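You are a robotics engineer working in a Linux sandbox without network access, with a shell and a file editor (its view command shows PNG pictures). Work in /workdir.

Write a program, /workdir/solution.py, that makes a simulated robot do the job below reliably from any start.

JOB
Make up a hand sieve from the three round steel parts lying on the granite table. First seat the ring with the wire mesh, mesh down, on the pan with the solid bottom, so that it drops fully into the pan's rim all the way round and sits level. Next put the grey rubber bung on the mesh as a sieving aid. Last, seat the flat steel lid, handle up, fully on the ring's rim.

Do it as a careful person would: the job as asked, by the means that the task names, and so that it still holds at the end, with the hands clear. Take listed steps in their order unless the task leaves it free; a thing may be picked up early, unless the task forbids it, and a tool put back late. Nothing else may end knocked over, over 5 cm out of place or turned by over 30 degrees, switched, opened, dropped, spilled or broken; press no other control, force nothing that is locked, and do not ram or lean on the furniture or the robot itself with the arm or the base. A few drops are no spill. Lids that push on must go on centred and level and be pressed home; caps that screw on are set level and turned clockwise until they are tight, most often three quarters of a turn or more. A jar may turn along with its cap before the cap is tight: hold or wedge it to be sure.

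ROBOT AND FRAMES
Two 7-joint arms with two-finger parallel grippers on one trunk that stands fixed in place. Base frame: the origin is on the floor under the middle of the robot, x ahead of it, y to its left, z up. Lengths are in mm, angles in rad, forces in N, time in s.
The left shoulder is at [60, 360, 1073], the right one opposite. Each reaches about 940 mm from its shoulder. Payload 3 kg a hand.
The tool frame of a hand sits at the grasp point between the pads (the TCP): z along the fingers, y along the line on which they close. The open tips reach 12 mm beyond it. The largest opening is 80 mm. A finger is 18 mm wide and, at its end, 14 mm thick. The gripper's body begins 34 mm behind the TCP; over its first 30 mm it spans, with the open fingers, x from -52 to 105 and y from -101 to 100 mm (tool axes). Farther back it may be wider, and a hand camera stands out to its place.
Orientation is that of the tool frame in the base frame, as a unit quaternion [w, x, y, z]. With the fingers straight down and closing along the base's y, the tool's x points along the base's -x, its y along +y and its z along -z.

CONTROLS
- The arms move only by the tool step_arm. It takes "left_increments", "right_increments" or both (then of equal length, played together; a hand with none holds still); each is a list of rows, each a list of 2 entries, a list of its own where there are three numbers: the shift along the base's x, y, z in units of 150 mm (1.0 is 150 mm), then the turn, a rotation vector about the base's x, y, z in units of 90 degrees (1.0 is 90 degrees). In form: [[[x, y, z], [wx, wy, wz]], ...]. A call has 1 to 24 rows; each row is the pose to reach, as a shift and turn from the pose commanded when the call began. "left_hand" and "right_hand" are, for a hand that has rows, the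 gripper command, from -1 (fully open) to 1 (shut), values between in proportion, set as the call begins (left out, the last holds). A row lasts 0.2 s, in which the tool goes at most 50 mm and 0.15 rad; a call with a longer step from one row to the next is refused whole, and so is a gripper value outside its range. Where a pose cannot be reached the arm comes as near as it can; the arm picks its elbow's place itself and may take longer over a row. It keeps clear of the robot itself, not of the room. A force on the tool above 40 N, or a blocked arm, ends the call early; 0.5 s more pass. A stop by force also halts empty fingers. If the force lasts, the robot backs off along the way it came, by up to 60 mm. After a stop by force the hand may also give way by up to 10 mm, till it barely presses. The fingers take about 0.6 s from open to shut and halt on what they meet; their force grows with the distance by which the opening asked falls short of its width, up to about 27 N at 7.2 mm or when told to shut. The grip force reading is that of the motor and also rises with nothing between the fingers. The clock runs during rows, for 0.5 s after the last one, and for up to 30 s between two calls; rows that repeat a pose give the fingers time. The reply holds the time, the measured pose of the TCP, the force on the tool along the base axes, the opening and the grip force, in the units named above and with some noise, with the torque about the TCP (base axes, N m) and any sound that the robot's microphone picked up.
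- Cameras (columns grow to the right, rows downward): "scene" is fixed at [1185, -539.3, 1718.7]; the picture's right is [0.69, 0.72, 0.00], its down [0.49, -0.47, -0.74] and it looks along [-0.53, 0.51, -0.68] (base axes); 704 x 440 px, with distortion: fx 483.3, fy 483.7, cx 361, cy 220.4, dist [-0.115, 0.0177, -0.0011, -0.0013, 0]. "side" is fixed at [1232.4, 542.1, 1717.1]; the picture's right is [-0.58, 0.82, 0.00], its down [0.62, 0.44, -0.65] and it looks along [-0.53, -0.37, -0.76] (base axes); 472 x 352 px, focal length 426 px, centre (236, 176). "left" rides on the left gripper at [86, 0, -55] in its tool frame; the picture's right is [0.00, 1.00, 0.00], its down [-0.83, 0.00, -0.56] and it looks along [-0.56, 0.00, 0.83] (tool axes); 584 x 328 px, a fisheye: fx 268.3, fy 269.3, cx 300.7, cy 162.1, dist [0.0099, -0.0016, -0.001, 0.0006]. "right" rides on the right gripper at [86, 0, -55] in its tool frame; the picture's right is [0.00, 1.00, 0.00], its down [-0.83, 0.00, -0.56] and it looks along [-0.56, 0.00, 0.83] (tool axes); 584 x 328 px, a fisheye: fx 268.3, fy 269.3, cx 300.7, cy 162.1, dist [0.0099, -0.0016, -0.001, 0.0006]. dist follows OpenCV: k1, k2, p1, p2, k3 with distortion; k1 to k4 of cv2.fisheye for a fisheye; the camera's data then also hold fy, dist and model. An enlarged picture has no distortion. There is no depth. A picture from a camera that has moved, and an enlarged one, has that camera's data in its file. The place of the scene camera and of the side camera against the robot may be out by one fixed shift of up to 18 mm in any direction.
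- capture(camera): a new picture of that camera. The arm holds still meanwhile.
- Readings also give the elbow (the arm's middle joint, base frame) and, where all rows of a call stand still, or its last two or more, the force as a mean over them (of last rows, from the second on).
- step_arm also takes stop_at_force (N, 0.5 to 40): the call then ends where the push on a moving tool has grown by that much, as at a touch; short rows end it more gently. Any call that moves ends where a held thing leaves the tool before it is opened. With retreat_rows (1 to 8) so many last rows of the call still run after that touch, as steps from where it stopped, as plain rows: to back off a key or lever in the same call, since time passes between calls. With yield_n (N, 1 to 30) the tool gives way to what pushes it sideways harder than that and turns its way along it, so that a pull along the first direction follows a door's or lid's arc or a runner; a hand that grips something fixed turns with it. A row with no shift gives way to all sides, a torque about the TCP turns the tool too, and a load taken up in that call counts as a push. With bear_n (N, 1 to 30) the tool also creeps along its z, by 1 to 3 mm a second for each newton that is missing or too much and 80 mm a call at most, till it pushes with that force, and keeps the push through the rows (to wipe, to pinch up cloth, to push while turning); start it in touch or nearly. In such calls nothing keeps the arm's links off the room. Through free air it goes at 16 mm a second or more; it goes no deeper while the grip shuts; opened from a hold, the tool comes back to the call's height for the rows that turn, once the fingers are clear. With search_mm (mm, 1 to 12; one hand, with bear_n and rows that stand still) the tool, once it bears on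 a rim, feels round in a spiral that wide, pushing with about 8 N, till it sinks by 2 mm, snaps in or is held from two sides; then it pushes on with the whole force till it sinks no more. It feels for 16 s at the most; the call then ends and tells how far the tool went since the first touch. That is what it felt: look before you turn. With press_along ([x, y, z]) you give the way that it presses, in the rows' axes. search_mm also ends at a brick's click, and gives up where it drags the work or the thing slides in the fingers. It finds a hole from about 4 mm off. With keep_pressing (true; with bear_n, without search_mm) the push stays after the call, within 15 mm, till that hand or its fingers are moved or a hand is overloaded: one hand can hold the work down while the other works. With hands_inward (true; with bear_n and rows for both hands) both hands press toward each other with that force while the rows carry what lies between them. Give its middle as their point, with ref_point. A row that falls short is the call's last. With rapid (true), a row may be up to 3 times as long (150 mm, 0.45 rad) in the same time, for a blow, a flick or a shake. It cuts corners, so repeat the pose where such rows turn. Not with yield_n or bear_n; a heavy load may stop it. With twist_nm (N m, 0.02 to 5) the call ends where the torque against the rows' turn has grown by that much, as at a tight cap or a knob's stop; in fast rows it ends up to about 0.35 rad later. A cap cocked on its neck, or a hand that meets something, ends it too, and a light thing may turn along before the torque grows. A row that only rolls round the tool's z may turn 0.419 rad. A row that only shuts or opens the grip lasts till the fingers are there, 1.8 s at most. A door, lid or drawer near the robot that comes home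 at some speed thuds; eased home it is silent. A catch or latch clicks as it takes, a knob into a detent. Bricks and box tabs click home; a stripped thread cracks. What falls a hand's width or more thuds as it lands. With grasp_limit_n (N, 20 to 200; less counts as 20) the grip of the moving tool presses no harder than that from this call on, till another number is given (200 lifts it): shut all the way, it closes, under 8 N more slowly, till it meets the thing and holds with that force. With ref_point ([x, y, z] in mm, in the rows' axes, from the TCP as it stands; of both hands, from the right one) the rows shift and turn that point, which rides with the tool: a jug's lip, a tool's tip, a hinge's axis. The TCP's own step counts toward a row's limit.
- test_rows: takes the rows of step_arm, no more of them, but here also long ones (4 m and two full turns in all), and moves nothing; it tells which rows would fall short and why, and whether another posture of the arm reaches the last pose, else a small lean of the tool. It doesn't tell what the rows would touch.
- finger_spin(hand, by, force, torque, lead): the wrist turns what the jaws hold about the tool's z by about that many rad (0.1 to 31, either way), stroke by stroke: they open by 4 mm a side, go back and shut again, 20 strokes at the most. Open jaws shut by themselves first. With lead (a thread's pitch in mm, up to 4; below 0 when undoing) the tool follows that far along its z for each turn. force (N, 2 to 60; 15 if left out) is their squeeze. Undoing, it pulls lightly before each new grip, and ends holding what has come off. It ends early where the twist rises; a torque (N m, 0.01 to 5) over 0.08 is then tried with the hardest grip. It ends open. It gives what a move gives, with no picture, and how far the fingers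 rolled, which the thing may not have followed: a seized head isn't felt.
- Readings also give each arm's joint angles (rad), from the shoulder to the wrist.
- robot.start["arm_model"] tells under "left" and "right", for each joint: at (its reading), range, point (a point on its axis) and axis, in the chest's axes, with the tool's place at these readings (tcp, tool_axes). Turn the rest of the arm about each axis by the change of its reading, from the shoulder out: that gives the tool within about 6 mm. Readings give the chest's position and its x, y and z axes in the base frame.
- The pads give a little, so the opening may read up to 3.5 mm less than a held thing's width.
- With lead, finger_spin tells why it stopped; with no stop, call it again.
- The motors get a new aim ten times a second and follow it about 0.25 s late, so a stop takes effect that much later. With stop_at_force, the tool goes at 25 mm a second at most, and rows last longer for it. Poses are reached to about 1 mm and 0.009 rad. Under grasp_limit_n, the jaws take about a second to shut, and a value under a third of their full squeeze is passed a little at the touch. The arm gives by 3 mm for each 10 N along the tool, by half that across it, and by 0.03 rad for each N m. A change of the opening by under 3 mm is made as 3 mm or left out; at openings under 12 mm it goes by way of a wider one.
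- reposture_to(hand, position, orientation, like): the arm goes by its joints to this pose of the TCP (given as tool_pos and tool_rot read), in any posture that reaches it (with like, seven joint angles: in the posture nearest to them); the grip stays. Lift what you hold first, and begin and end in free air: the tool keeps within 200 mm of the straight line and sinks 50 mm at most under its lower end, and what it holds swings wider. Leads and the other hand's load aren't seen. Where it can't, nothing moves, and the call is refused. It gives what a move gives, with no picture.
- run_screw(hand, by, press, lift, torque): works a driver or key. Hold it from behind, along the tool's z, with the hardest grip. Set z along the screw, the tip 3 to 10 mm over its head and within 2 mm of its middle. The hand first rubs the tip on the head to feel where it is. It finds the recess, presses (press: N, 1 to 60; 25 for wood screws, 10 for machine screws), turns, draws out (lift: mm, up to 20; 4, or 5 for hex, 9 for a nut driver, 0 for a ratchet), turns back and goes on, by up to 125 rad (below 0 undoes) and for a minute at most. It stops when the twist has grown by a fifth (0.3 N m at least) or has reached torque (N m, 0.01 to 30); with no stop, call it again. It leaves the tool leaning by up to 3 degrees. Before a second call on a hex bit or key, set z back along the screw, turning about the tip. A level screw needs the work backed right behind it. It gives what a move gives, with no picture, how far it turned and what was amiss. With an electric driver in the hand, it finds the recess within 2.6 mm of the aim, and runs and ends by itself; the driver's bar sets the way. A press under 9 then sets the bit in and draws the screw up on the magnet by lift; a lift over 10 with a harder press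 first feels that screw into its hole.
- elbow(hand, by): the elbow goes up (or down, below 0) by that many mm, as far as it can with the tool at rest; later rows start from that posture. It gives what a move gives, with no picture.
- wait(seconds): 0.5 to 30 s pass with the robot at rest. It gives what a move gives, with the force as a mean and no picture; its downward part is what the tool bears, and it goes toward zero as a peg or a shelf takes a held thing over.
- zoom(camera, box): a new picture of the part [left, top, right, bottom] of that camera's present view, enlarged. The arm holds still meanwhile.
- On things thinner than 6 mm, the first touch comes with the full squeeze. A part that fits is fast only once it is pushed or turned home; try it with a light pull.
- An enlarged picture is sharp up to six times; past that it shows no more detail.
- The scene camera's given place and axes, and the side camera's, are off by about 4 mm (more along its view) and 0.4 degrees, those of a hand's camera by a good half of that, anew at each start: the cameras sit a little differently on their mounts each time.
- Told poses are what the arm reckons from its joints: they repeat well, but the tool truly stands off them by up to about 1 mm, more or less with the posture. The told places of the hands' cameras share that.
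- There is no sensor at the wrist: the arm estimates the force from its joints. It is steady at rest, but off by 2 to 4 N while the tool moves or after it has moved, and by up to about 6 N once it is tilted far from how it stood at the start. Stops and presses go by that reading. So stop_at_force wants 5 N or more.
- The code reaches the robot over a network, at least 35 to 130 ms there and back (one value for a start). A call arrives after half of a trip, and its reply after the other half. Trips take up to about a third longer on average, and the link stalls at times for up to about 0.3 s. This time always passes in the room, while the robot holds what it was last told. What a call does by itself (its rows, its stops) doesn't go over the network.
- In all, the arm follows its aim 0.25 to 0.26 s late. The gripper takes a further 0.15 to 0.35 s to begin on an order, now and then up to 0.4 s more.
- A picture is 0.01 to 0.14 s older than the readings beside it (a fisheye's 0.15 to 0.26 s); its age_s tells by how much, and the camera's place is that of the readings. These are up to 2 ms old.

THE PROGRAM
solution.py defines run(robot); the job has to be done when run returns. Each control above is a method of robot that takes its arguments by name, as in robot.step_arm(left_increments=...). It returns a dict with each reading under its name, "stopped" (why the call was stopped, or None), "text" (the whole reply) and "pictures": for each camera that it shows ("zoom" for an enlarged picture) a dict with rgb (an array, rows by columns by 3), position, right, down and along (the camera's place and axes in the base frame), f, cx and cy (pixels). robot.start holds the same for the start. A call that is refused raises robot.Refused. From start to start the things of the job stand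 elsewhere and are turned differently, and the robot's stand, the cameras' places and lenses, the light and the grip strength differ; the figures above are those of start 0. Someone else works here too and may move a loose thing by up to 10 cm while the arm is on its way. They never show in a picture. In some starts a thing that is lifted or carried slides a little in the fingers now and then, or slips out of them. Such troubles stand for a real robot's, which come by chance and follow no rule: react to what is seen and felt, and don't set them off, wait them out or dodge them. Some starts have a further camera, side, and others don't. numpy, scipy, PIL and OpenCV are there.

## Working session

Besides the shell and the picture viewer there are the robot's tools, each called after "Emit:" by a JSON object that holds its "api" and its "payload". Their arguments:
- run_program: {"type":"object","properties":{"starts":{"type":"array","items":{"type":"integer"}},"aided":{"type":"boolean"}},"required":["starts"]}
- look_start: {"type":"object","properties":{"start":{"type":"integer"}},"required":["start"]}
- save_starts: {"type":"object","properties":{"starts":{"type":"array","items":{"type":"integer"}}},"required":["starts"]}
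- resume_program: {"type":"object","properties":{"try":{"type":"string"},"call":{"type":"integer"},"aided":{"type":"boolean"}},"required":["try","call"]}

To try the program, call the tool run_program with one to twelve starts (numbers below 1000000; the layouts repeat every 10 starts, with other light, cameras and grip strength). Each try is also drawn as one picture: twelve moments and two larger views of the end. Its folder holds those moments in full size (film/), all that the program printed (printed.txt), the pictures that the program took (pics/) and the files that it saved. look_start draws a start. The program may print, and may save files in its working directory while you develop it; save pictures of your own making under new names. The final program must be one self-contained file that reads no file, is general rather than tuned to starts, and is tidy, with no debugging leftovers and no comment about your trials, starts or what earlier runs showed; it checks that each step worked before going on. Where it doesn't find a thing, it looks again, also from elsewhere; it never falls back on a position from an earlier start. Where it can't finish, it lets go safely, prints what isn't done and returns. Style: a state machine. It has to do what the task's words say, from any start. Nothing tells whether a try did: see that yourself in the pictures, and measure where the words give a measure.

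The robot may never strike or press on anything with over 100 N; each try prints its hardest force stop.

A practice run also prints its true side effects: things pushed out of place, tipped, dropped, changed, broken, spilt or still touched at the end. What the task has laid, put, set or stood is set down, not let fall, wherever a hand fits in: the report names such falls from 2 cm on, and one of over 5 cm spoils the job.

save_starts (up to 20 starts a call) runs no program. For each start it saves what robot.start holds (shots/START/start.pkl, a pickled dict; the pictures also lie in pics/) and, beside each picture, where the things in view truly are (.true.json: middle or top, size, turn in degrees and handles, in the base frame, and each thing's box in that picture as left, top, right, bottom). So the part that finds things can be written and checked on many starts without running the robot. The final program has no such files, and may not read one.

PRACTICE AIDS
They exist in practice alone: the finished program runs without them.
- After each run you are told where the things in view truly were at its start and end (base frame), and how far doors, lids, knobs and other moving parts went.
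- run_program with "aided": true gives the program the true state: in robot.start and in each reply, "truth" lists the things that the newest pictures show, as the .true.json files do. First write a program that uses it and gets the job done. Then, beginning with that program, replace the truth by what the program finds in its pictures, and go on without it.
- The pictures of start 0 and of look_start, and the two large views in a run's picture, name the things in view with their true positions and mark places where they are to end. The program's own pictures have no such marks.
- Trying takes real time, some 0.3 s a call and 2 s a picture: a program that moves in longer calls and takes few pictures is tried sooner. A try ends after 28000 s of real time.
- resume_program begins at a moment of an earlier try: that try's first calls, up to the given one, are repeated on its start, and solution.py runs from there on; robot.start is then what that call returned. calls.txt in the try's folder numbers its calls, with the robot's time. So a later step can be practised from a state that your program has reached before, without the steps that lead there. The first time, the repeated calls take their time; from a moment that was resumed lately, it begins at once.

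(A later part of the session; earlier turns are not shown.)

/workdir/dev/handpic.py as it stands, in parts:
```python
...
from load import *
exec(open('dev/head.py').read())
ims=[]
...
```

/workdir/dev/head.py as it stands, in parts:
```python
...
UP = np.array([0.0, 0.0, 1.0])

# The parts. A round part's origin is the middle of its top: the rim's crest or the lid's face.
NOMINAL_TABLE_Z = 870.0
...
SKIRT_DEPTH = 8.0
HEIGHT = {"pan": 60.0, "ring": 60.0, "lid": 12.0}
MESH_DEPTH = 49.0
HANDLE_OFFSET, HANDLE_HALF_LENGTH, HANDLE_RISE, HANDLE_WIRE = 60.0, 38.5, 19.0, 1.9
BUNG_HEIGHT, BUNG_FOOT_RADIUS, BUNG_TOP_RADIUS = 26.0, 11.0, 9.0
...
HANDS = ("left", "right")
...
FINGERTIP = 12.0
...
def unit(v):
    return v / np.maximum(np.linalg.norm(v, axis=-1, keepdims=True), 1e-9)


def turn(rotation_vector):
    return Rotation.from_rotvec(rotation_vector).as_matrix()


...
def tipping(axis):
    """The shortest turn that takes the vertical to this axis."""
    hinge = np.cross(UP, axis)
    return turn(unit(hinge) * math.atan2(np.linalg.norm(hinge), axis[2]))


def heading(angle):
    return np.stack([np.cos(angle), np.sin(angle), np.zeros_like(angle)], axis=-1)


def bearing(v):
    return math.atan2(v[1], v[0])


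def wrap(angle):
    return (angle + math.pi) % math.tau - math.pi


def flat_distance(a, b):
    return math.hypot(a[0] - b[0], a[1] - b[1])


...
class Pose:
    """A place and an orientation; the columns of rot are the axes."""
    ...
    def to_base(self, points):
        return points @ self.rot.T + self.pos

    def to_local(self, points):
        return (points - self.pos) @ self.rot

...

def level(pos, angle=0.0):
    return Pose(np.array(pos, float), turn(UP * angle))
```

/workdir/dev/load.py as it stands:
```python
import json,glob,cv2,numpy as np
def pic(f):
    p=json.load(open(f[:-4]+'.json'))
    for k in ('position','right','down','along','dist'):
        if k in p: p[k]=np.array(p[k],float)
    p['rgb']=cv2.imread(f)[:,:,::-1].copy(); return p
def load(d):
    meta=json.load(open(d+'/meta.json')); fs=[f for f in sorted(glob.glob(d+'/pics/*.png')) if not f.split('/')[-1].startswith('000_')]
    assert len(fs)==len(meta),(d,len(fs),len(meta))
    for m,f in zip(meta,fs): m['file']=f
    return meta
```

View /workdir/v/a.png

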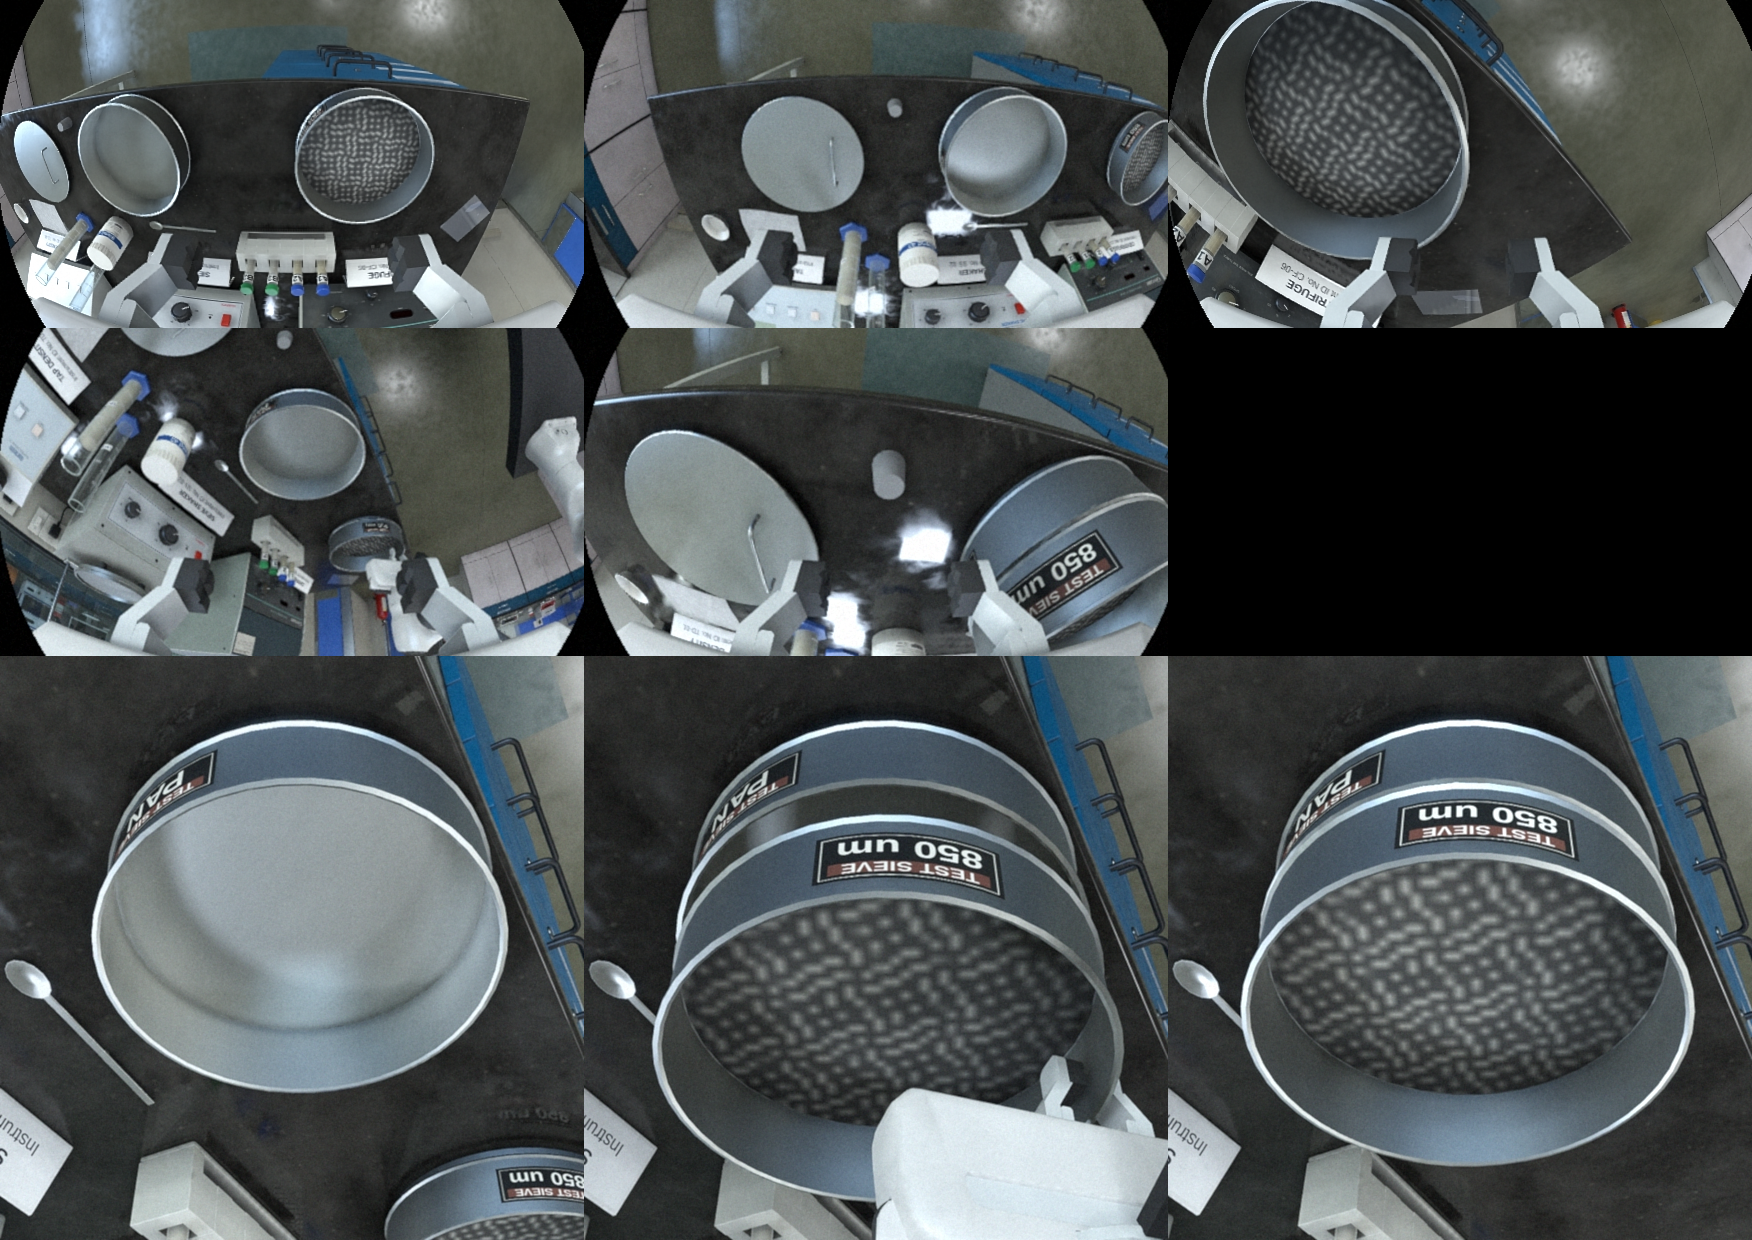

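```bash
cd /workdir; python3 - <<'EOF'
s=open('dev/head.py').read()
s=s.replace('''def level(pos, angle=0.0):
    return Pose(np.array(pos, float), turn(UP * angle))

''','''def level(pos, angle=0.0):
    return Pose(np.array(pos, float), turn(UP * angle))


def upright(pose):
    """The same pose with its axis tipped back to the vertical."""
    return Pose(pose.pos, tipping(pose.axis).T @ pose.rot)


def hand_boxes(opening):
    """The hand as boxes in the tool frame: rows of (low corner, high corner)."""
    gap = opening / 2
    boxes = [((-22, -102, -112), (22, 102, -35)),
             ((-52, -18, -84), (-22, 18, -46)),
             ((22, -8, -100), (88, 8, -66)),
             ((-46, -46, -270), (46, 46, -105)),
             ((-25, -100, -155), (25, 100, -112)),
             ((-10, gap, -10), (10, gap + 14, FINGERTIP)),
             ((-10, -gap - 14, -10), (10, -gap, FINGERTIP)),
             ((-11, gap + 8, -35), (11, gap + 27, -10)),
             ((-11, -gap - 27, -35), (11, -gap - 8, -10)),
             ((78, -15, -84), (114, 15, -49))]
    return np.array(boxes, float)


def body_distance(kind, pose, points):
    """How far points lie outside a part, which counts as a solid cylinder."""
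    local = pose.to_local(points)
    radius, low, high = ((BUNG_FOOT_RADIUS, -BUNG_HEIGHT / 2, BUNG_HEIGHT / 2) if kind == "bung"
                         else (OUTER_RADIUS[kind], -HEIGHT[kind], 0.0))
    out = np.hypot(local[..., 0], local[..., 1]) - radius
    over = np.maximum(local[..., 2] - high, low - local[..., 2])
    return np.hypot(np.maximum(out, 0), np.maximum(over, 0)) + np.minimum(np.maximum(out, over), 0)

''')
s=s.replace('''HEIGHT = {''','''OUTER_RADIUS = {"pan": 102.0, "ring": 102.0, "lid": 106.0}
HEIGHT = {''')
s=s.replace("# The parts. A round part's origin is the middle of its top: the rim's crest or the lid's face.","# The parts. A round part's origin is the middle of its top, the rim's crest or the lid's face;\n# the lid's x axis points to its handle. The bung's origin is its middle.")
open('dev/head.py','w').write(s)
EOF
cat > dev/vision.py <<'EOF'
# ------------------------------------------------------------------------------------ vision

# Rounded edges that show in a picture, as (radius, height over the origin, half thickness).
RIM_BEAD = (99.5, -1.8, 1.8)
FOOT_FLANGE = (99.0, -50.0, 1.7)
LID_EDGE = (103.2, -2.0, 2.0)
OUTLINE_ANGLES = np.linspace(0.0, math.tau, 144, endpoint=False)


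class View:
    """A hand camera's picture, plain or enlarged, and where both hands stood for it."""

    def __init__(self, picture, hands):
        self.rgb = np.asarray(picture["rgb"], np.float32)
        self.camera = Pose(np.array(picture["position"], float),
                           np.column_stack([picture[key] for key in ("right", "down", "along")]))
        self.focal = np.array([picture["f"], picture.get("fy", picture["f"])])
        self.centre = np.array([picture["cx"], picture["cy"]]) - 0.5
        self.fisheye = picture["dist"] if picture.get("model") == "fisheye" else None
        self.size = np.array(self.rgb.shape[1::-1])
        self.hands = hands
        self.grey = cv2.GaussianBlur(self.rgb.mean(axis=2), (0, 0), 0.8)
        self.gradient = np.dstack([cv2.Sobel(self.grey, cv2.CV_32F, 1, 0, scale=0.125),
                                   cv2.Sobel(self.grey, cv2.CV_32F, 0, 1, scale=0.125)])
        self.grain = float(np.clip(np.percentile(np.linalg.norm(self.gradient, axis=2), 35), 0.5, 2.5))

    def _bend(self, angle):
        return 1.0 + sum(k * angle ** (2 * n + 2) for n, k in enumerate(self.fisheye))

    def project(self, points):
        local = self.camera.to_local(points)
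        if self.fisheye is None:
            scale = 1.0 / np.maximum(local[..., 2], 1.0)
        else:
            radius = np.maximum(np.hypot(local[..., 0], local[..., 1]), 1e-9)
            angle = np.arctan2(radius, local[..., 2])
            scale = angle * self._bend(angle) / radius
        return local[..., :2] * scale[..., None] * self.focal + self.centre

    def rays(self, pixels):
        flat = (pixels - self.centre) / self.focal
        if self.fisheye is not None:
            angle = bent = np.maximum(np.linalg.norm(flat, axis=-1), 1e-9)
            for _ in range(4):
                angle = bent / self._bend(angle)
            flat = flat * (np.tan(angle) / bent)[..., None]
        return unit(np.concatenate([flat, np.ones_like(flat[..., :1])], axis=-1) @ self.camera.rot.T)

    def sample(self, image, pixels):
        flat = pixels.reshape(-1, 2).astype(np.float32)
        grid = np.pad(flat, ((0, -len(flat) % 1024), (0, 0))).reshape(-1, 1024, 2)
        values = cv2.remap(image, grid, None, cv2.INTER_LINEAR, borderMode=cv2.BORDER_REPLICATE)
        return values.reshape(-1, *image.shape[2:])[:len(flat)].reshape(pixels.shape[:-1] + image.shape[2:])

    def sees(self, points, parts=(), margin=3.0):
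        """Which points lie in the picture, hidden neither by a hand nor by the (kind, pose) parts."""
        pixels = self.project(points)
        sight = points - self.camera.pos
        seen = np.all((pixels > 2) & (pixels < self.size - 3), axis=-1)
        seen &= unit(sight) @ self.camera.axis > math.cos(math.radians(62))
        for tool, opening in self.hands:
            eye, way = tool.to_local(self.camera.pos), sight @ tool.rot + 1e-9
            for low, high in hand_boxes(opening):
                low, high = low - margin - eye, high + margin - eye
                if np.linalg.norm(np.clip(0.0, low, high)) > 12.0:
                    near = np.minimum(low / way, high / way).max(axis=-1)
                    far = np.maximum(low / way, high / way).min(axis=-1)
                    seen &= ~((near < far) & (near > 0) & (near < 1))
        for kind, pose in parts:
            for depth in np.linspace(-1.0, 0.0, 7) * HEIGHT.get(kind, BUNG_HEIGHT / 2):
                z = pose.pos[2] + (2 * depth + BUNG_HEIGHT / 2 if kind == "bung" else depth)
                share = np.clip((z - self.camera.pos[2]) / np.minimum(sight[..., 2], -1.0), 0.0, 1.0)
                seen &= body_distance(kind, pose, self.camera.pos + share[..., None] * sight) > margin
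        return seen

    def edge_strength(self, pixels, across):
        """From -1 to 1: how clearly the picture grows brighter in the direction across."""
        gradient = self.sample(self.gradient, pixels)
        rise = (gradient * across).sum(axis=-1)
        size = np.linalg.norm(gradient, axis=-1) + 1e-6
        return rise * (rise / size) ** 2 / (size + 3.0 * self.grain)


@dataclass(frozen=True)
class Sighting:
    """A measured pose, and the share of the part's outline that bears it out."""
    pose: Pose
    support: float


def circle_candidates(view, kind, planes, count):
    """The best places for a part's top edge on the given planes, each a Pose, by edge votes."""
    radius, height, half = LID_EDGE if kind == "lid" else RIM_BEAD
    gx, gy = ((8 * view.gradient[..., n]).astype(np.int16) for n in (0, 1))
    rows, columns = np.nonzero(cv2.Canny(gx, gy, 16 * view.grain, 32 * view.grain, L2gradient=True))
    pixels = np.column_stack([columns, rows]).astype(float)
    across = unit(cv2.GaussianBlur(view.gradient, (0, 0), 1.0)[rows, columns])
    keep = view.sees(view.camera.pos + 200.0 * view.rays(pixels))
    pixels, across = pixels[keep], across[keep]
    rays = np.stack([view.rays(pixels), view.rays(pixels + 0.5 * across[:, ::-1] * (1, -1))])
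    cell, cells, found = 3.0, 400, []
    for plane in planes:
        eye, local = plane.to_local(view.camera.pos) - UP * height, rays @ plane.rot
        local = local[:, local[0, :, 2] < -0.25]
        if eye[2] < 30.0:
            continue
        here, beside = eye[:2] - eye[2] * local[..., :2] / local[..., 2:]
        middles = here + (radius + half) * unit(beside - here)[:, ::-1] * (1, -1)
        index = np.round(middles / cell).astype(int) + cells // 2
        index = index[np.all((index >= 0) & (index < cells), axis=1)]
        votes = np.bincount(index[:, 0] * cells + index[:, 1], minlength=cells * cells)
        votes = cv2.GaussianBlur(votes.reshape(cells, cells).astype(np.float32), (0, 0), 1.2)
        for _ in range(count):
            _, _, _, (column, row) = cv2.minMaxLoc(votes)
            middle = plane.to_base(cell * np.array([row - cells // 2, column - cells // 2, 0.0]))
            found.append((votes[row, column] * np.linalg.norm(middle - view.camera.pos),
                          Pose(middle, plane.rot)))
            cv2.circle(votes, (column, row), 5, 0.0, -1)
    return [pose for _, pose in sorted(found, key=lambda item: -item[0])]


def outline(view, kind, pose):
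    """Points on a round part's visible edges: (points, tangents, outward, half thickness)."""
    radial = heading(OUTLINE_ANGLES) @ pose.rot.T
    edges = []
    for radius, height, half in [LID_EDGE] if kind == "lid" else [RIM_BEAD, FOOT_FLANGE]:
        points = pose.pos + radius * radial + height * pose.axis
        sight = unit(points - view.camera.pos)
        tangents = np.cross(pose.axis, radial)
        outward = unit(np.cross(sight, tangents))
        facing = (sight * radial).sum(axis=1) < -0.2 if height == FOOT_FLANGE[1] else slice(None)
        edges.append([a[facing] for a in (points, tangents, outward, np.full(len(points), half))])
    return [np.concatenate(parts) for parts in zip(*edges)]


def fit_round(view, kind, pose, freedoms=5, hidden_by=(), windows=(7.0, 4.0, 2.0, 1.2)):
    """Fit a round part's outline. Its freedoms, in order: x, y, z and the two tilts."""
    support = 0.0
    for window in windows:
        points, tangents, outward, half = outline(view, kind, pose)
        seen = view.sees(points, hidden_by, margin=2.0)
        if seen.sum() < 40:
            return Sighting(pose, 0.0)
        points, tangents, outward, half = points[seen], tangents[seen], outward[seen], half[seen, None]
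        pixels = view.project(points)
        across = unit(view.project(points + tangents) - pixels)[:, ::-1] * (1, -1)
        scale = ((view.project(points + outward) - pixels) * across).sum(axis=1, keepdims=True)
        across, scale = across * np.sign(scale), np.abs(scale)
        slack = max(window, 1.2 / float(np.median(scale)))
        offsets = np.linspace(-slack, slack, 41)

        def response(shift):
            places = pixels[:, None] + ((offsets + shift) * scale)[..., None] * across[:, None]
            return view.edge_strength(places, across[:, None])

        match = np.maximum(-response(half), 0.0)
        if kind != "lid":
            match = match + 0.7 * np.maximum(response(-half), 0.0)
        best = np.argmax(match * (1.0 - 0.25 * (offsets / slack) ** 2), axis=1)
        strength = match[np.arange(len(best)), best]
        peak = np.maximum(match - 0.8 * strength[:, None], 0.0)
        peak *= np.abs(offsets - offsets[best, None]) <= np.maximum(0.8, 1.2 / scale)
        misses = (peak @ offsets) / np.maximum(peak.sum(axis=1), 1e-6)
        found = (strength > 0.3) & (best > 0) & (best < len(offsets) - 1)

        lever = np.cross(points - pose.pos, outward) @ pose.rot[:, :2] / 100.0
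        slopes = np.column_stack([outward, lever])[:, :freedoms]
        change, left = np.zeros(freedoms), misses
        for spread in slack * np.array([1.0, 0.6, 0.4, 0.3, 0.3]):
            weighted = slopes.T * (found * strength / (1.0 + (left / spread) ** 2) ** 2)
            change = np.linalg.solve(weighted @ slopes + 0.02 * np.eye(freedoms), weighted @ misses)
            left = misses - slopes @ change
        change = np.pad(change, (0, 5 - freedoms))
        pose = Pose(pose.pos + change[:3], turn(pose.rot[:, :2] @ change[3:] / 100.0) @ pose.rot)
        support = float(np.mean(found & (np.abs(left) < np.maximum(0.8, 0.6 / scale[:, 0]))))
    return Sighting(pose, support)


def floor_points(view, pose):
    """Points on a ring's or pan's floor that the camera sees over the rim."""
    grid = np.mgrid[-84:85:3.0, -84:85:3.0, -MESH_DEPTH:-MESH_DEPTH + 1].reshape(3, -1).T
    eye = pose.to_local(view.camera.pos)
    at_rim = grid + (eye - grid) * MESH_DEPTH / (eye[2] + MESH_DEPTH)
    inside = np.maximum(np.hypot(*grid[:, :2].T), np.hypot(*at_rim[:, :2].T)) < 88.0
    points = pose.to_base(grid[inside])
    return points[view.sees(points)]


def floor_texture(view, pose):
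    """The contrast of fine detail on the floor inside a rim; None if too little of it shows."""
    points = floor_points(view, pose)
    if len(points) < 300:
        return None
    blur = 4.0 * view.focal[0] / np.linalg.norm(pose.pos - view.camera.pos)
    smooth = cv2.GaussianBlur(view.grey, (0, 0), blur)
    detail = np.abs(view.grey - smooth) / (smooth + 10.0)
    return float(np.median(view.sample(detail, view.project(points))))


def find_handle(view, lid):
    """The lid's pose with its x axis turned to the handle, and how clearly that shows."""
    angles, radii = np.radians(np.arange(0.0, 360.0, 1.0)), HANDLE_OFFSET + np.arange(-12.0, 12.1, 1.0)
    along = np.linspace(-0.85, 0.85, 21) * HANDLE_HALF_LENGTH
    radial, tangent = heading(angles)[:, None, None], heading(angles + math.pi / 2)[:, None, None]
    points = lid.to_base(radial * radii[:, None, None] + tangent * along[:, None] + UP * HANDLE_RISE)
    pixels = view.project(points)
    across = unit(np.gradient(pixels, axis=2))[..., ::-1] * (1, -1)
    seen = view.sees(points[:, len(radii) // 2])[:, None]
    strength = (view.edge_strength(pixels, across) * seen).sum(axis=2) / np.maximum(seen.sum(axis=2), 14)
    middle = np.abs(radii - HANDLE_OFFSET) <= 5.0
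    score = np.ptp(strength[:, middle], axis=1) / 2 - np.abs(strength[:, [0, -1]]).min(axis=1)
    score = np.convolve(np.concatenate([score[-2:], score, score[:2]]), [1, 2, 3, 2, 1], "valid") / 9
    best = int(np.argmax(score))
    return Sighting(Pose(lid.pos, lid.rot @ turn(UP * angles[best])), float(score[best]))


def bung_scores(view, middles, axis):
    """How well the bung's outline, with a plain grey inside, fits at each of these places."""
    side = unit(np.cross(axis, middles - view.camera.pos))[:, None]
    away = np.cross(side, axis) * -np.sign((middles - view.camera.pos) @ axis)[:, None, None]
    arc, rise = np.linspace(0.0, math.pi, 9)[:, None], np.linspace(1.0, -1.0, 7)[1:-1, None]
    flank = side * (BUNG_FOOT_RADIUS + (BUNG_TOP_RADIUS - BUNG_FOOT_RADIUS) * (rise + 1) / 2)
    end, rim = axis * BUNG_HEIGHT / 2, np.cos(arc) * side + np.sin(arc) * away
    shape = np.concatenate([end + BUNG_TOP_RADIUS * rim, end * rise - flank,
                            -end - BUNG_FOOT_RADIUS * rim, end * rise[::-1] + flank[:, ::-1]], axis=1)
    pixels = view.project(middles[:, None] + shape)
    middle = pixels.mean(axis=1, keepdims=True)
    inward = unit(np.roll(pixels, -1, axis=1) - np.roll(pixels, 1, axis=1))[..., ::-1] * (1, -1)
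    inward *= np.sign(((middle - pixels) * inward).sum(axis=2, keepdims=True))
    strength = view.edge_strength(pixels, inward)
    inside = view.sample(view.rgb, middle + 0.6 * (pixels - middle))
    brightness = inside.mean(axis=(1, 2)) + 10.0
    unevenness = inside.mean(axis=2).std(axis=1) / brightness
    colour = np.ptp(inside.mean(axis=1), axis=1) / brightness
    return (np.maximum(strength, -0.6 * strength).mean(axis=1) - np.maximum(unevenness - 0.12, 0.0)
            - 2.0 * np.maximum(colour - 0.2, 0.0) - np.maximum(brightness - 225.0, 0.0) / 100.0)


def bung_candidates(view, places, lying=False, hidden_by=(), count=4):
    """The best sightings of the bung resting on these points of a level surface."""
    axes = heading(np.radians(np.arange(0.0, 360.0, 20.0))) if lying else [UP]
    middles = places + UP * (BUNG_FOOT_RADIUS - 1.0 if lying else BUNG_HEIGHT / 2)
    middles = middles[view.sees(middles, hidden_by, margin=8.0)]
    smooth = cv2.GaussianBlur(view.grey, (0, 0), 1.0)
    found = []
    if len(middles) == 0:
        return found
    scores = np.array([np.concatenate([bung_scores(view, part, axis) for part in
                                       np.array_split(middles, 1 + len(middles) // 5000)]) for axis in axes])
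    nearby = np.mgrid[-3:3.1:0.75, -3:3.1:0.75, 0:1].reshape(3, -1).T
    for _ in range(count):
        which, index = np.unravel_index(np.argmax(scores), scores.shape)
        fine = bung_scores(view, middles[index] + nearby, axes[which])
        pose = Pose(middles[index] + nearby[np.argmax(fine)], tipping(axes[which]))
        found.append(Sighting(pose, float(fine.max())))
        scores[:, np.linalg.norm(middles - pose.pos, axis=1) < 15.0] = -1.0
    return sorted(found, key=lambda sighting: -sighting.support)


class Clutter:
    """A map of the other things on the table: wherever no view shows the bare, dark granite."""

    CELL, TALL = 4.0, 210.0

    def __init__(self, views, parts, table_z):
        rounds = np.array([pose.pos for kind, pose in parts if kind != "bung"])
        self.corner = np.array([rounds[:, 0].min() - 300.0, rounds[:, 1].min() - 300.0, table_z])
        size = (rounds.max(axis=0) + 400.0 - self.corner) / self.CELL
        cells = self.corner + self.CELL * np.mgrid[:int(size[0]), :int(size[1]), :1].reshape(3, -1).T
        shape = int(size[0]), int(size[1])
        between = np.all((cells >= rounds.min(axis=0) - 60.0)[:, :2]
                         & (cells <= rounds.max(axis=0) + 60.0)[:, :2], axis=1)
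        covered, bare = np.zeros(len(cells), bool), np.zeros(len(cells), bool)
        for view in views:
            seen = view.sees(cells, parts, margin=6.0)
            if np.count_nonzero(seen & between) > 300:
                value = view.sample(cv2.blur(view.rgb.max(axis=2), (3, 3)), view.project(cells))
                dark = value < 1.6 * np.median(value[seen & between]) + 12.0
                covered |= seen & ~dark
                bare |= seen & dark
        # The parts stand in the front row: nearer than they are, the views show only the floor.
        self.taken = (covered & ~bare & (cells[:, 0] > rounds[:, 0].min())).reshape(shape)
        self.taken = cv2.morphologyEx(self.taken.astype(np.uint8), cv2.MORPH_OPEN, np.ones((4, 4)))
        self.room = self.CELL * cv2.distanceTransform(1 - self.taken, cv2.DIST_L2, 5)

    def distance(self, points):
        index = np.round((points - self.corner)[..., :2] / self.CELL).astype(int)
        index = np.clip(index, 0, np.array(self.room.shape) - 1)
        return np.maximum(self.room[index[..., 0], index[..., 1]],
                          points[..., 2] - self.corner[2] - self.TALL)


EOF
cat > dev/lib.py <<'EOF'
import sys,pickle,time,os; sys.path.insert(0,'/workdir/dev')
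from load import *
for _f in ('head','vision','motion','plan'):
    if os.path.exists(f'/workdir/dev/{_f}.py'): exec(compile(open(f'/workdir/dev/{_f}.py').read(),_f,'exec'))
def hands(r):
    out=[]
    for h in HANDS:
        w,x,y,z=r[h+'_tool_rot']; out.append((Pose(np.array(r[h+'_tool_pos'],float),Rotation.from_quat([x,y,z,w]).as_matrix()),r[h+'_gripper_width']))
    return out
def mview(m): return View(pic(m['file']),hands(m['read']))
def startviews(s):
    d=pickle.load(open(f'/workdir/shots/{s}/start.pkl','rb')); th={}
    for f in glob.glob(f'/workdir/shots/{s%10}/pics/*.true.json')+glob.glob(f'/workdir/shots/{s}/pics/*.true.json'):
        for t in json.load(open(f))['things']: th[t['name']]=t
    return [View(d['pictures'][h],hands(d)) for h in HANDS],th
NAME={'ring':'test sieve','pan':'receiver pan','lid':'sieve lid','bung':'rubber bung'}
def truepose(th,k):
    c=np.array(th[NAME[k]]['centre'])
    if k=='bung': return level(c)
    if k=='lid': return level(c+UP*-4,bearing(np.array(th[NAME[k]]['handles'][0])-c))
    return level(c+UP*30)
def draw(view,kind,pose,img,col=(0,255,0),z=1):
    pts,t,o,h=outline(view,kind,pose)
    for u in np.vstack([view.project(pts+o*h[:,None])]): cv2.circle(img,tuple(int(round(x)) for x in ((u+.5)*z-.5)),1 if z>1 else 0,col,-1)
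EOF
cat > dev/t1.py <<'EOF'
from lib import *
for s in range(20):
    V,th=startviews(s); t0=time.time(); line=f'{s:2d}'
    for v,ks in zip(V,(('ring','pan'),('pan','lid'))):
        for k in ks:
            tp=truepose(th,k); c=circle_candidates(v,k,[level([750,0,870+HEIGHT[k]])],6)
            fs=[fit_round(v,k,p,3) for p in c]
            i=int(np.argmin([flat_distance(f.pose.pos,tp.pos) for f in fs])); f=fs[i]
            wrong=max([g.support for g in fs if min(flat_distance(g.pose.pos,truepose(th,q).pos) for q in (('lid',) if k=='lid' else ('ring','pan')))>10]+[0])
            e=f.pose.pos-tp.pos
            line+=f' |{k} #{i} s{f.support:.2f}/{wrong:.2f} {e[0]:.0f},{e[1]:.0f},{e[2]:.0f}'
            if k=='lid':
                h=find_handle(v,f.pose); line+=f' h{h.support:.2f} {math.degrees(wrap(bearing(h.pose.rot[:,0])-bearing(tp.rot[:,0]))):.0f}'
            else: line+=f' t{floor_texture(v,f.pose) or -1:.3f}'
    print(line,f'{time.time()-t0:.1f}s')
EOF
cd dev; python3 t1.py
```

```text
 0 |ring #0 s0.95/0.72 -7,0,7 t0.066 |pan #1 s0.90/0.72 -5,2,6 t0.004 |pan #0 s0.98/0.79 -6,-1,8 t0.008 |lid #0 s0.99/0.74 -6,3,9 h0.28 1 0.5s
 1 |ring #1 s0.99/0.62 -4,3,2 t0.054 |pan #0 s0.86/0.62 2,5,-1 t0.008 |pan #0 s0.94/0.47 -1,-5,1 t0.006 |lid #0 s1.00/0.73 -2,-2,3 h0.66 0 0.4s
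 2 |ring #0 s0.98/0.68 0,-1,0 t0.065 |pan #1 s0.93/0.68 0,1,-3 t0.003 |pan #0 s0.97/0.56 -2,-2,-2 t0.006 |lid #0 s1.00/0.78 -5,1,1 h0.76 1 0.5s
 3 |ring #0 s1.00/0.68 -5,-1,3 t0.072 |pan #1 s0.87/0.68 -3,1,2 t0.006 |pan #0 s0.93/0.75 1,0,-4 t0.004 |lid #0 s0.99/0.76 -1,5,-1 h0.79 2 0.4s
 4 |ring #1 s0.99/0.68 0,-5,2 t0.080 |pan #0 s0.89/0.68 -1,-3,1 t0.004 |pan #0 s0.95/0.44 -0,-0,-1 t0.007 |lid #0 s1.00/0.74 -4,2,-1 h0.52 0 0.5s
 5 |ring #0 s0.96/0.72 -3,-0,0 t0.088 |pan #1 s0.94/0.72 -1,2,-1 t0.007 |pan #0 s0.99/0.82 -2,-5,3 t0.005 |lid #0 s1.00/0.99 -1,-2,5 h0.79 1 0.5s
 6 |ring #0 s0.98/0.73 -2,-3,2 t0.090 |pan #1 s0.97/0.73 -2,-1,3 t0.004 |pan #0 s0.96/0.79 -5,-1,5 t0.008 |lid #0 s1.00/0.75 -6,2,7 h0.66 -0 0.4s
 7 |ring #1 s0.98/0.67 -1,1,2 t0.074 |pan #0 s0.92/0.67 1,2,1 t0.004 |pan #0 s0.98/0.80 -2,-3,3 t0.004 |lid #0 s1.00/0.79 -3,-1,6 h0.48 1 0.5s
 8 |ring #0 s0.97/0.69 -6,-1,1 t0.091 |pan #1 s0.95/0.69 -5,0,0 t0.005 |pan #0 s0.98/0.81 -1,-2,0 t0.006 |lid #0 s1.00/0.81 -3,-0,0 h0.60 1 0.5s
 9 |ring #1 s0.97/0.77 0,-3,3 t0.071 |pan #0 s0.94/0.77 -1,-1,3 t0.004 |pan #0 s0.96/0.78 -6,-4,5 t0.006 |lid #0 s1.00/0.74 -8,-1,6 h0.44 -1 0.5s
10 |ring #0 s0.98/0.77 -4,-3,6 t0.077 |pan #1 s0.95/0.77 -1,-1,4 t0.005 |pan #0 s0.93/0.77 1,-0,-2 t0.004 |lid #0 s1.00/0.84 -0,3,2 h0.30 14 0.4s
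11 |ring #0 s0.98/0.65 -6,-0,5 t0.059 |pan #1 s0.85/0.65 -4,1,2 t0.007 |pan #0 s0.99/0.74 0,-1,1 t0.004 |lid #0 s1.00/0.88 -4,1,6 h0.51 0 0.4s
12 |ring #1 s1.00/0.67 -1,-3,4 t0.069 |pan #0 s0.93/0.67 -0,-1,3 t0.005 |pan #0 s0.99/0.75 1,1,0 t0.005 |lid #0 s1.00/0.84 1,4,4 h0.54 2 0.4s
13 |ring #0 s0.98/0.64 -2,-0,4 t0.067 |pan #1 s0.86/0.64 -1,2,4 t0.006 |pan #0 s0.97/0.80 -1,1,0 t0.005 |lid #0 s0.99/0.97 0,4,1 h0.88 2 0.4s
14 |ring #0 s0.97/0.71 4,-4,1 t0.053 |pan #1 s0.93/0.71 4,-2,0 t0.005 |pan #0 s0.96/0.56 -0,-2,3 t0.005 |lid #0 s1.00/0.93 -2,-0,3 h0.45 1 0.5s
15 |ring #0 s0.99/0.62 -6,-2,12 t0.081 |pan #2 s0.95/0.62 -5,-0,12 t0.005 |pan #0 s0.97/0.79 -2,-2,1 t0.004 |lid #0 s1.00/0.88 -3,0,3 h0.60 3 0.5s
16 |ring #0 s0.98/0.72 -0,-1,4 t0.061 |pan #2 s0.92/0.72 1,-1,2 t0.007 |pan #0 s0.86/0.77 -3,-3,2 t0.007 |lid #0 s0.99/1.00 -5,-1,5 h0.68 1 0.4s
17 |ring #0 s0.98/0.71 -7,-2,2 t0.083 |pan #1 s0.85/0.71 -7,-0,2 t0.004 |pan #0 s0.98/0.79 2,-1,0 t0.002 |lid #0 s1.00/0.78 1,1,3 h0.66 1 0.4s
18 |ring #1 s0.98/0.74 -1,-1,6 t0.066 |pan #0 s0.90/0.74 1,1,5 t0.003 |pan #0 s1.00/0.41 -2,-3,-1 t0.005 |lid #0 s1.00/0.99 -2,-1,1 h0.52 1 0.4s
19 |ring #1 s0.96/0.66 0,-3,1 t0.082 |pan #0 s0.93/0.66 0,-1,0 t0.004 |pan #0 s0.91/0.81 -2,-2,3 t0.006 |lid #0 s0.98/0.76 -2,2,1 h0.37 1 0.4s
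```

```bash
cd /workdir; ls . dev runs v | head -120; cat dev/head.py
```

```text
.:
dev
pics
runs
shots
solution.py
start0
v

dev:
aided.py
base.py
e1.py
e2.py
e3.py
e4.py
e5.py
geo.py
geo2.py
handpic.py
head.py
lib.py
load.py
mont.py
motion.py
spy.py
t1.py
vision.py

runs:
002_start0
003_start1
004_start2
005_start2
006_start4
007_start4
008_start4

v:
a.png
b.png
left.png
right.png
scene.png
side.png
"""Make up a hand sieve: mesh ring on the pan, rubber bung on the mesh, lid on the ring.

One hand carries a part while the other hand's camera measures both that part and the rim it
has to enter, from one standpoint, so that the camera's own errors cancel. Every step is checked.
After a setback the table is surveyed again and the work goes on from what is found there.
Lengths are in mm, angles in rad, all in the robot's base frame unless said otherwise.
"""
import math
from dataclasses import dataclass, replace

import cv2
import numpy as np
from scipy.spatial.transform import Rotation

UP = np.array([0.0, 0.0, 1.0])

# The parts. A round part's origin is the middle of its top, the rim's crest or the lid's face;
# the lid's x axis points to its handle. The bung's origin is its middle.
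NOMINAL_TABLE_Z = 870.0
WALL_RADIUS = 99.0
SKIRT_DEPTH = 8.0
OUTER_RADIUS = {"pan": 102.0, "ring": 102.0, "lid": 106.0}
HEIGHT = {"pan": 60.0, "ring": 60.0, "lid": 12.0}
MESH_DEPTH = 49.0
HANDLE_OFFSET, HANDLE_HALF_LENGTH, HANDLE_RISE, HANDLE_WIRE = 60.0, 38.5, 19.0, 1.9
BUNG_HEIGHT, BUNG_FOOT_RADIUS, BUNG_TOP_RADIUS = 26.0, 11.0, 9.0

# The robot.
HANDS = ("left", "right")
OTHER = {"left": "right", "right": "left"}
SIDE = {"left": 1.0, "right": -1.0}
SHOULDER = {hand: np.array([60.0, 360.0 * SIDE[hand], 1073.0]) for hand in HANDS}
FINGERS_DOWN = np.diag([-1.0, 1.0, -1.0])
FINGERTIP = 12.0
CAMERA_IN_TOOL = np.array([86.0, 0.0, -55.0])
CAMERA_TILT = math.radians(34.0)


class Setback(Exception):
    """A step did not work as it should; the message says what was seen or felt."""


# ---------------------------------------------------------------------------------- geometry

def unit(v):
    return v / np.maximum(np.linalg.norm(v, axis=-1, keepdims=True), 1e-9)


def turn(rotation_vector):
    return Rotation.from_rotvec(rotation_vector).as_matrix()


def turn_vector(matrix):
    return Rotation.from_matrix(matrix).as_rotvec()


def tipping(axis):
    """The shortest turn that takes the vertical to this axis."""
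    hinge = np.cross(UP, axis)
    return turn(unit(hinge) * math.atan2(np.linalg.norm(hinge), axis[2]))


def heading(angle):
    return np.stack([np.cos(angle), np.sin(angle), np.zeros_like(angle)], axis=-1)


def bearing(v):
    return math.atan2(v[1], v[0])


def wrap(angle):
    return (angle + math.pi) % math.tau - math.pi


def flat_distance(a, b):
    return math.hypot(a[0] - b[0], a[1] - b[1])


@dataclass(frozen=True)
class Pose:
    """A place and an orientation; the columns of rot are the axes."""
    pos: np.ndarray
    rot: np.ndarray

    def __matmul__(self, other):
        return Pose(self.to_base(other.pos), self.rot @ other.rot)

    def inverse(self):
        return Pose(-self.rot.T @ self.pos, self.rot.T)

    def to_base(self, points):
        return points @ self.rot.T + self.pos

    def to_local(self, points):
        return (points - self.pos) @ self.rot

    def shifted(self, shift):
        return Pose(self.pos + shift, self.rot)

    def at_height(self, z):
        return self.shifted(UP * (z - self.pos[2]))

    @property
    def axis(self):
        return self.rot[:, 2]

    @property
    def tilt(self):
        return math.acos(min(1.0, abs(self.rot[2, 2])))


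def level(pos, angle=0.0):
    return Pose(np.array(pos, float), turn(UP * angle))


def upright(pose):
    """The same pose with its axis tipped back to the vertical."""
    return Pose(pose.pos, tipping(pose.axis).T @ pose.rot)


def hand_boxes(opening):
    """The hand as boxes in the tool frame: rows of (low corner, high corner)."""
    gap = opening / 2
    boxes = [((-22, -102, -112), (22, 102, -35)),
             ((-52, -18, -84), (-22, 18, -46)),
             ((22, -8, -100), (88, 8, -66)),
             ((-46, -46, -270), (46, 46, -105)),
             ((-25, -100, -155), (25, 100, -112)),
             ((-10, gap, -10), (10, gap + 14, FINGERTIP)),
             ((-10, -gap - 14, -10), (10, -gap, FINGERTIP)),
             ((-11, gap + 8, -35), (11, gap + 27, -10)),
             ((-11, -gap - 27, -35), (11, -gap - 8, -10)),
             ((78, -15, -84), (114, 15, -49))]
    return np.array(boxes, float)


def body_distance(kind, pose, points):
    """How far points lie outside a part, which counts as a solid cylinder."""
    local = pose.to_local(points)
    radius, low, high = ((BUNG_FOOT_RADIUS, -BUNG_HEIGHT / 2, BUNG_HEIGHT / 2) if kind == "bung"
                         else (OUTER_RADIUS[kind], -HEIGHT[kind], 0.0))
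    out = np.hypot(local[..., 0], local[..., 1]) - radius
    over = np.maximum(local[..., 2] - high, low - local[..., 2])
    return np.hypot(np.maximum(out, 0), np.maximum(over, 0)) + np.minimum(np.maximum(out, over), 0)
```

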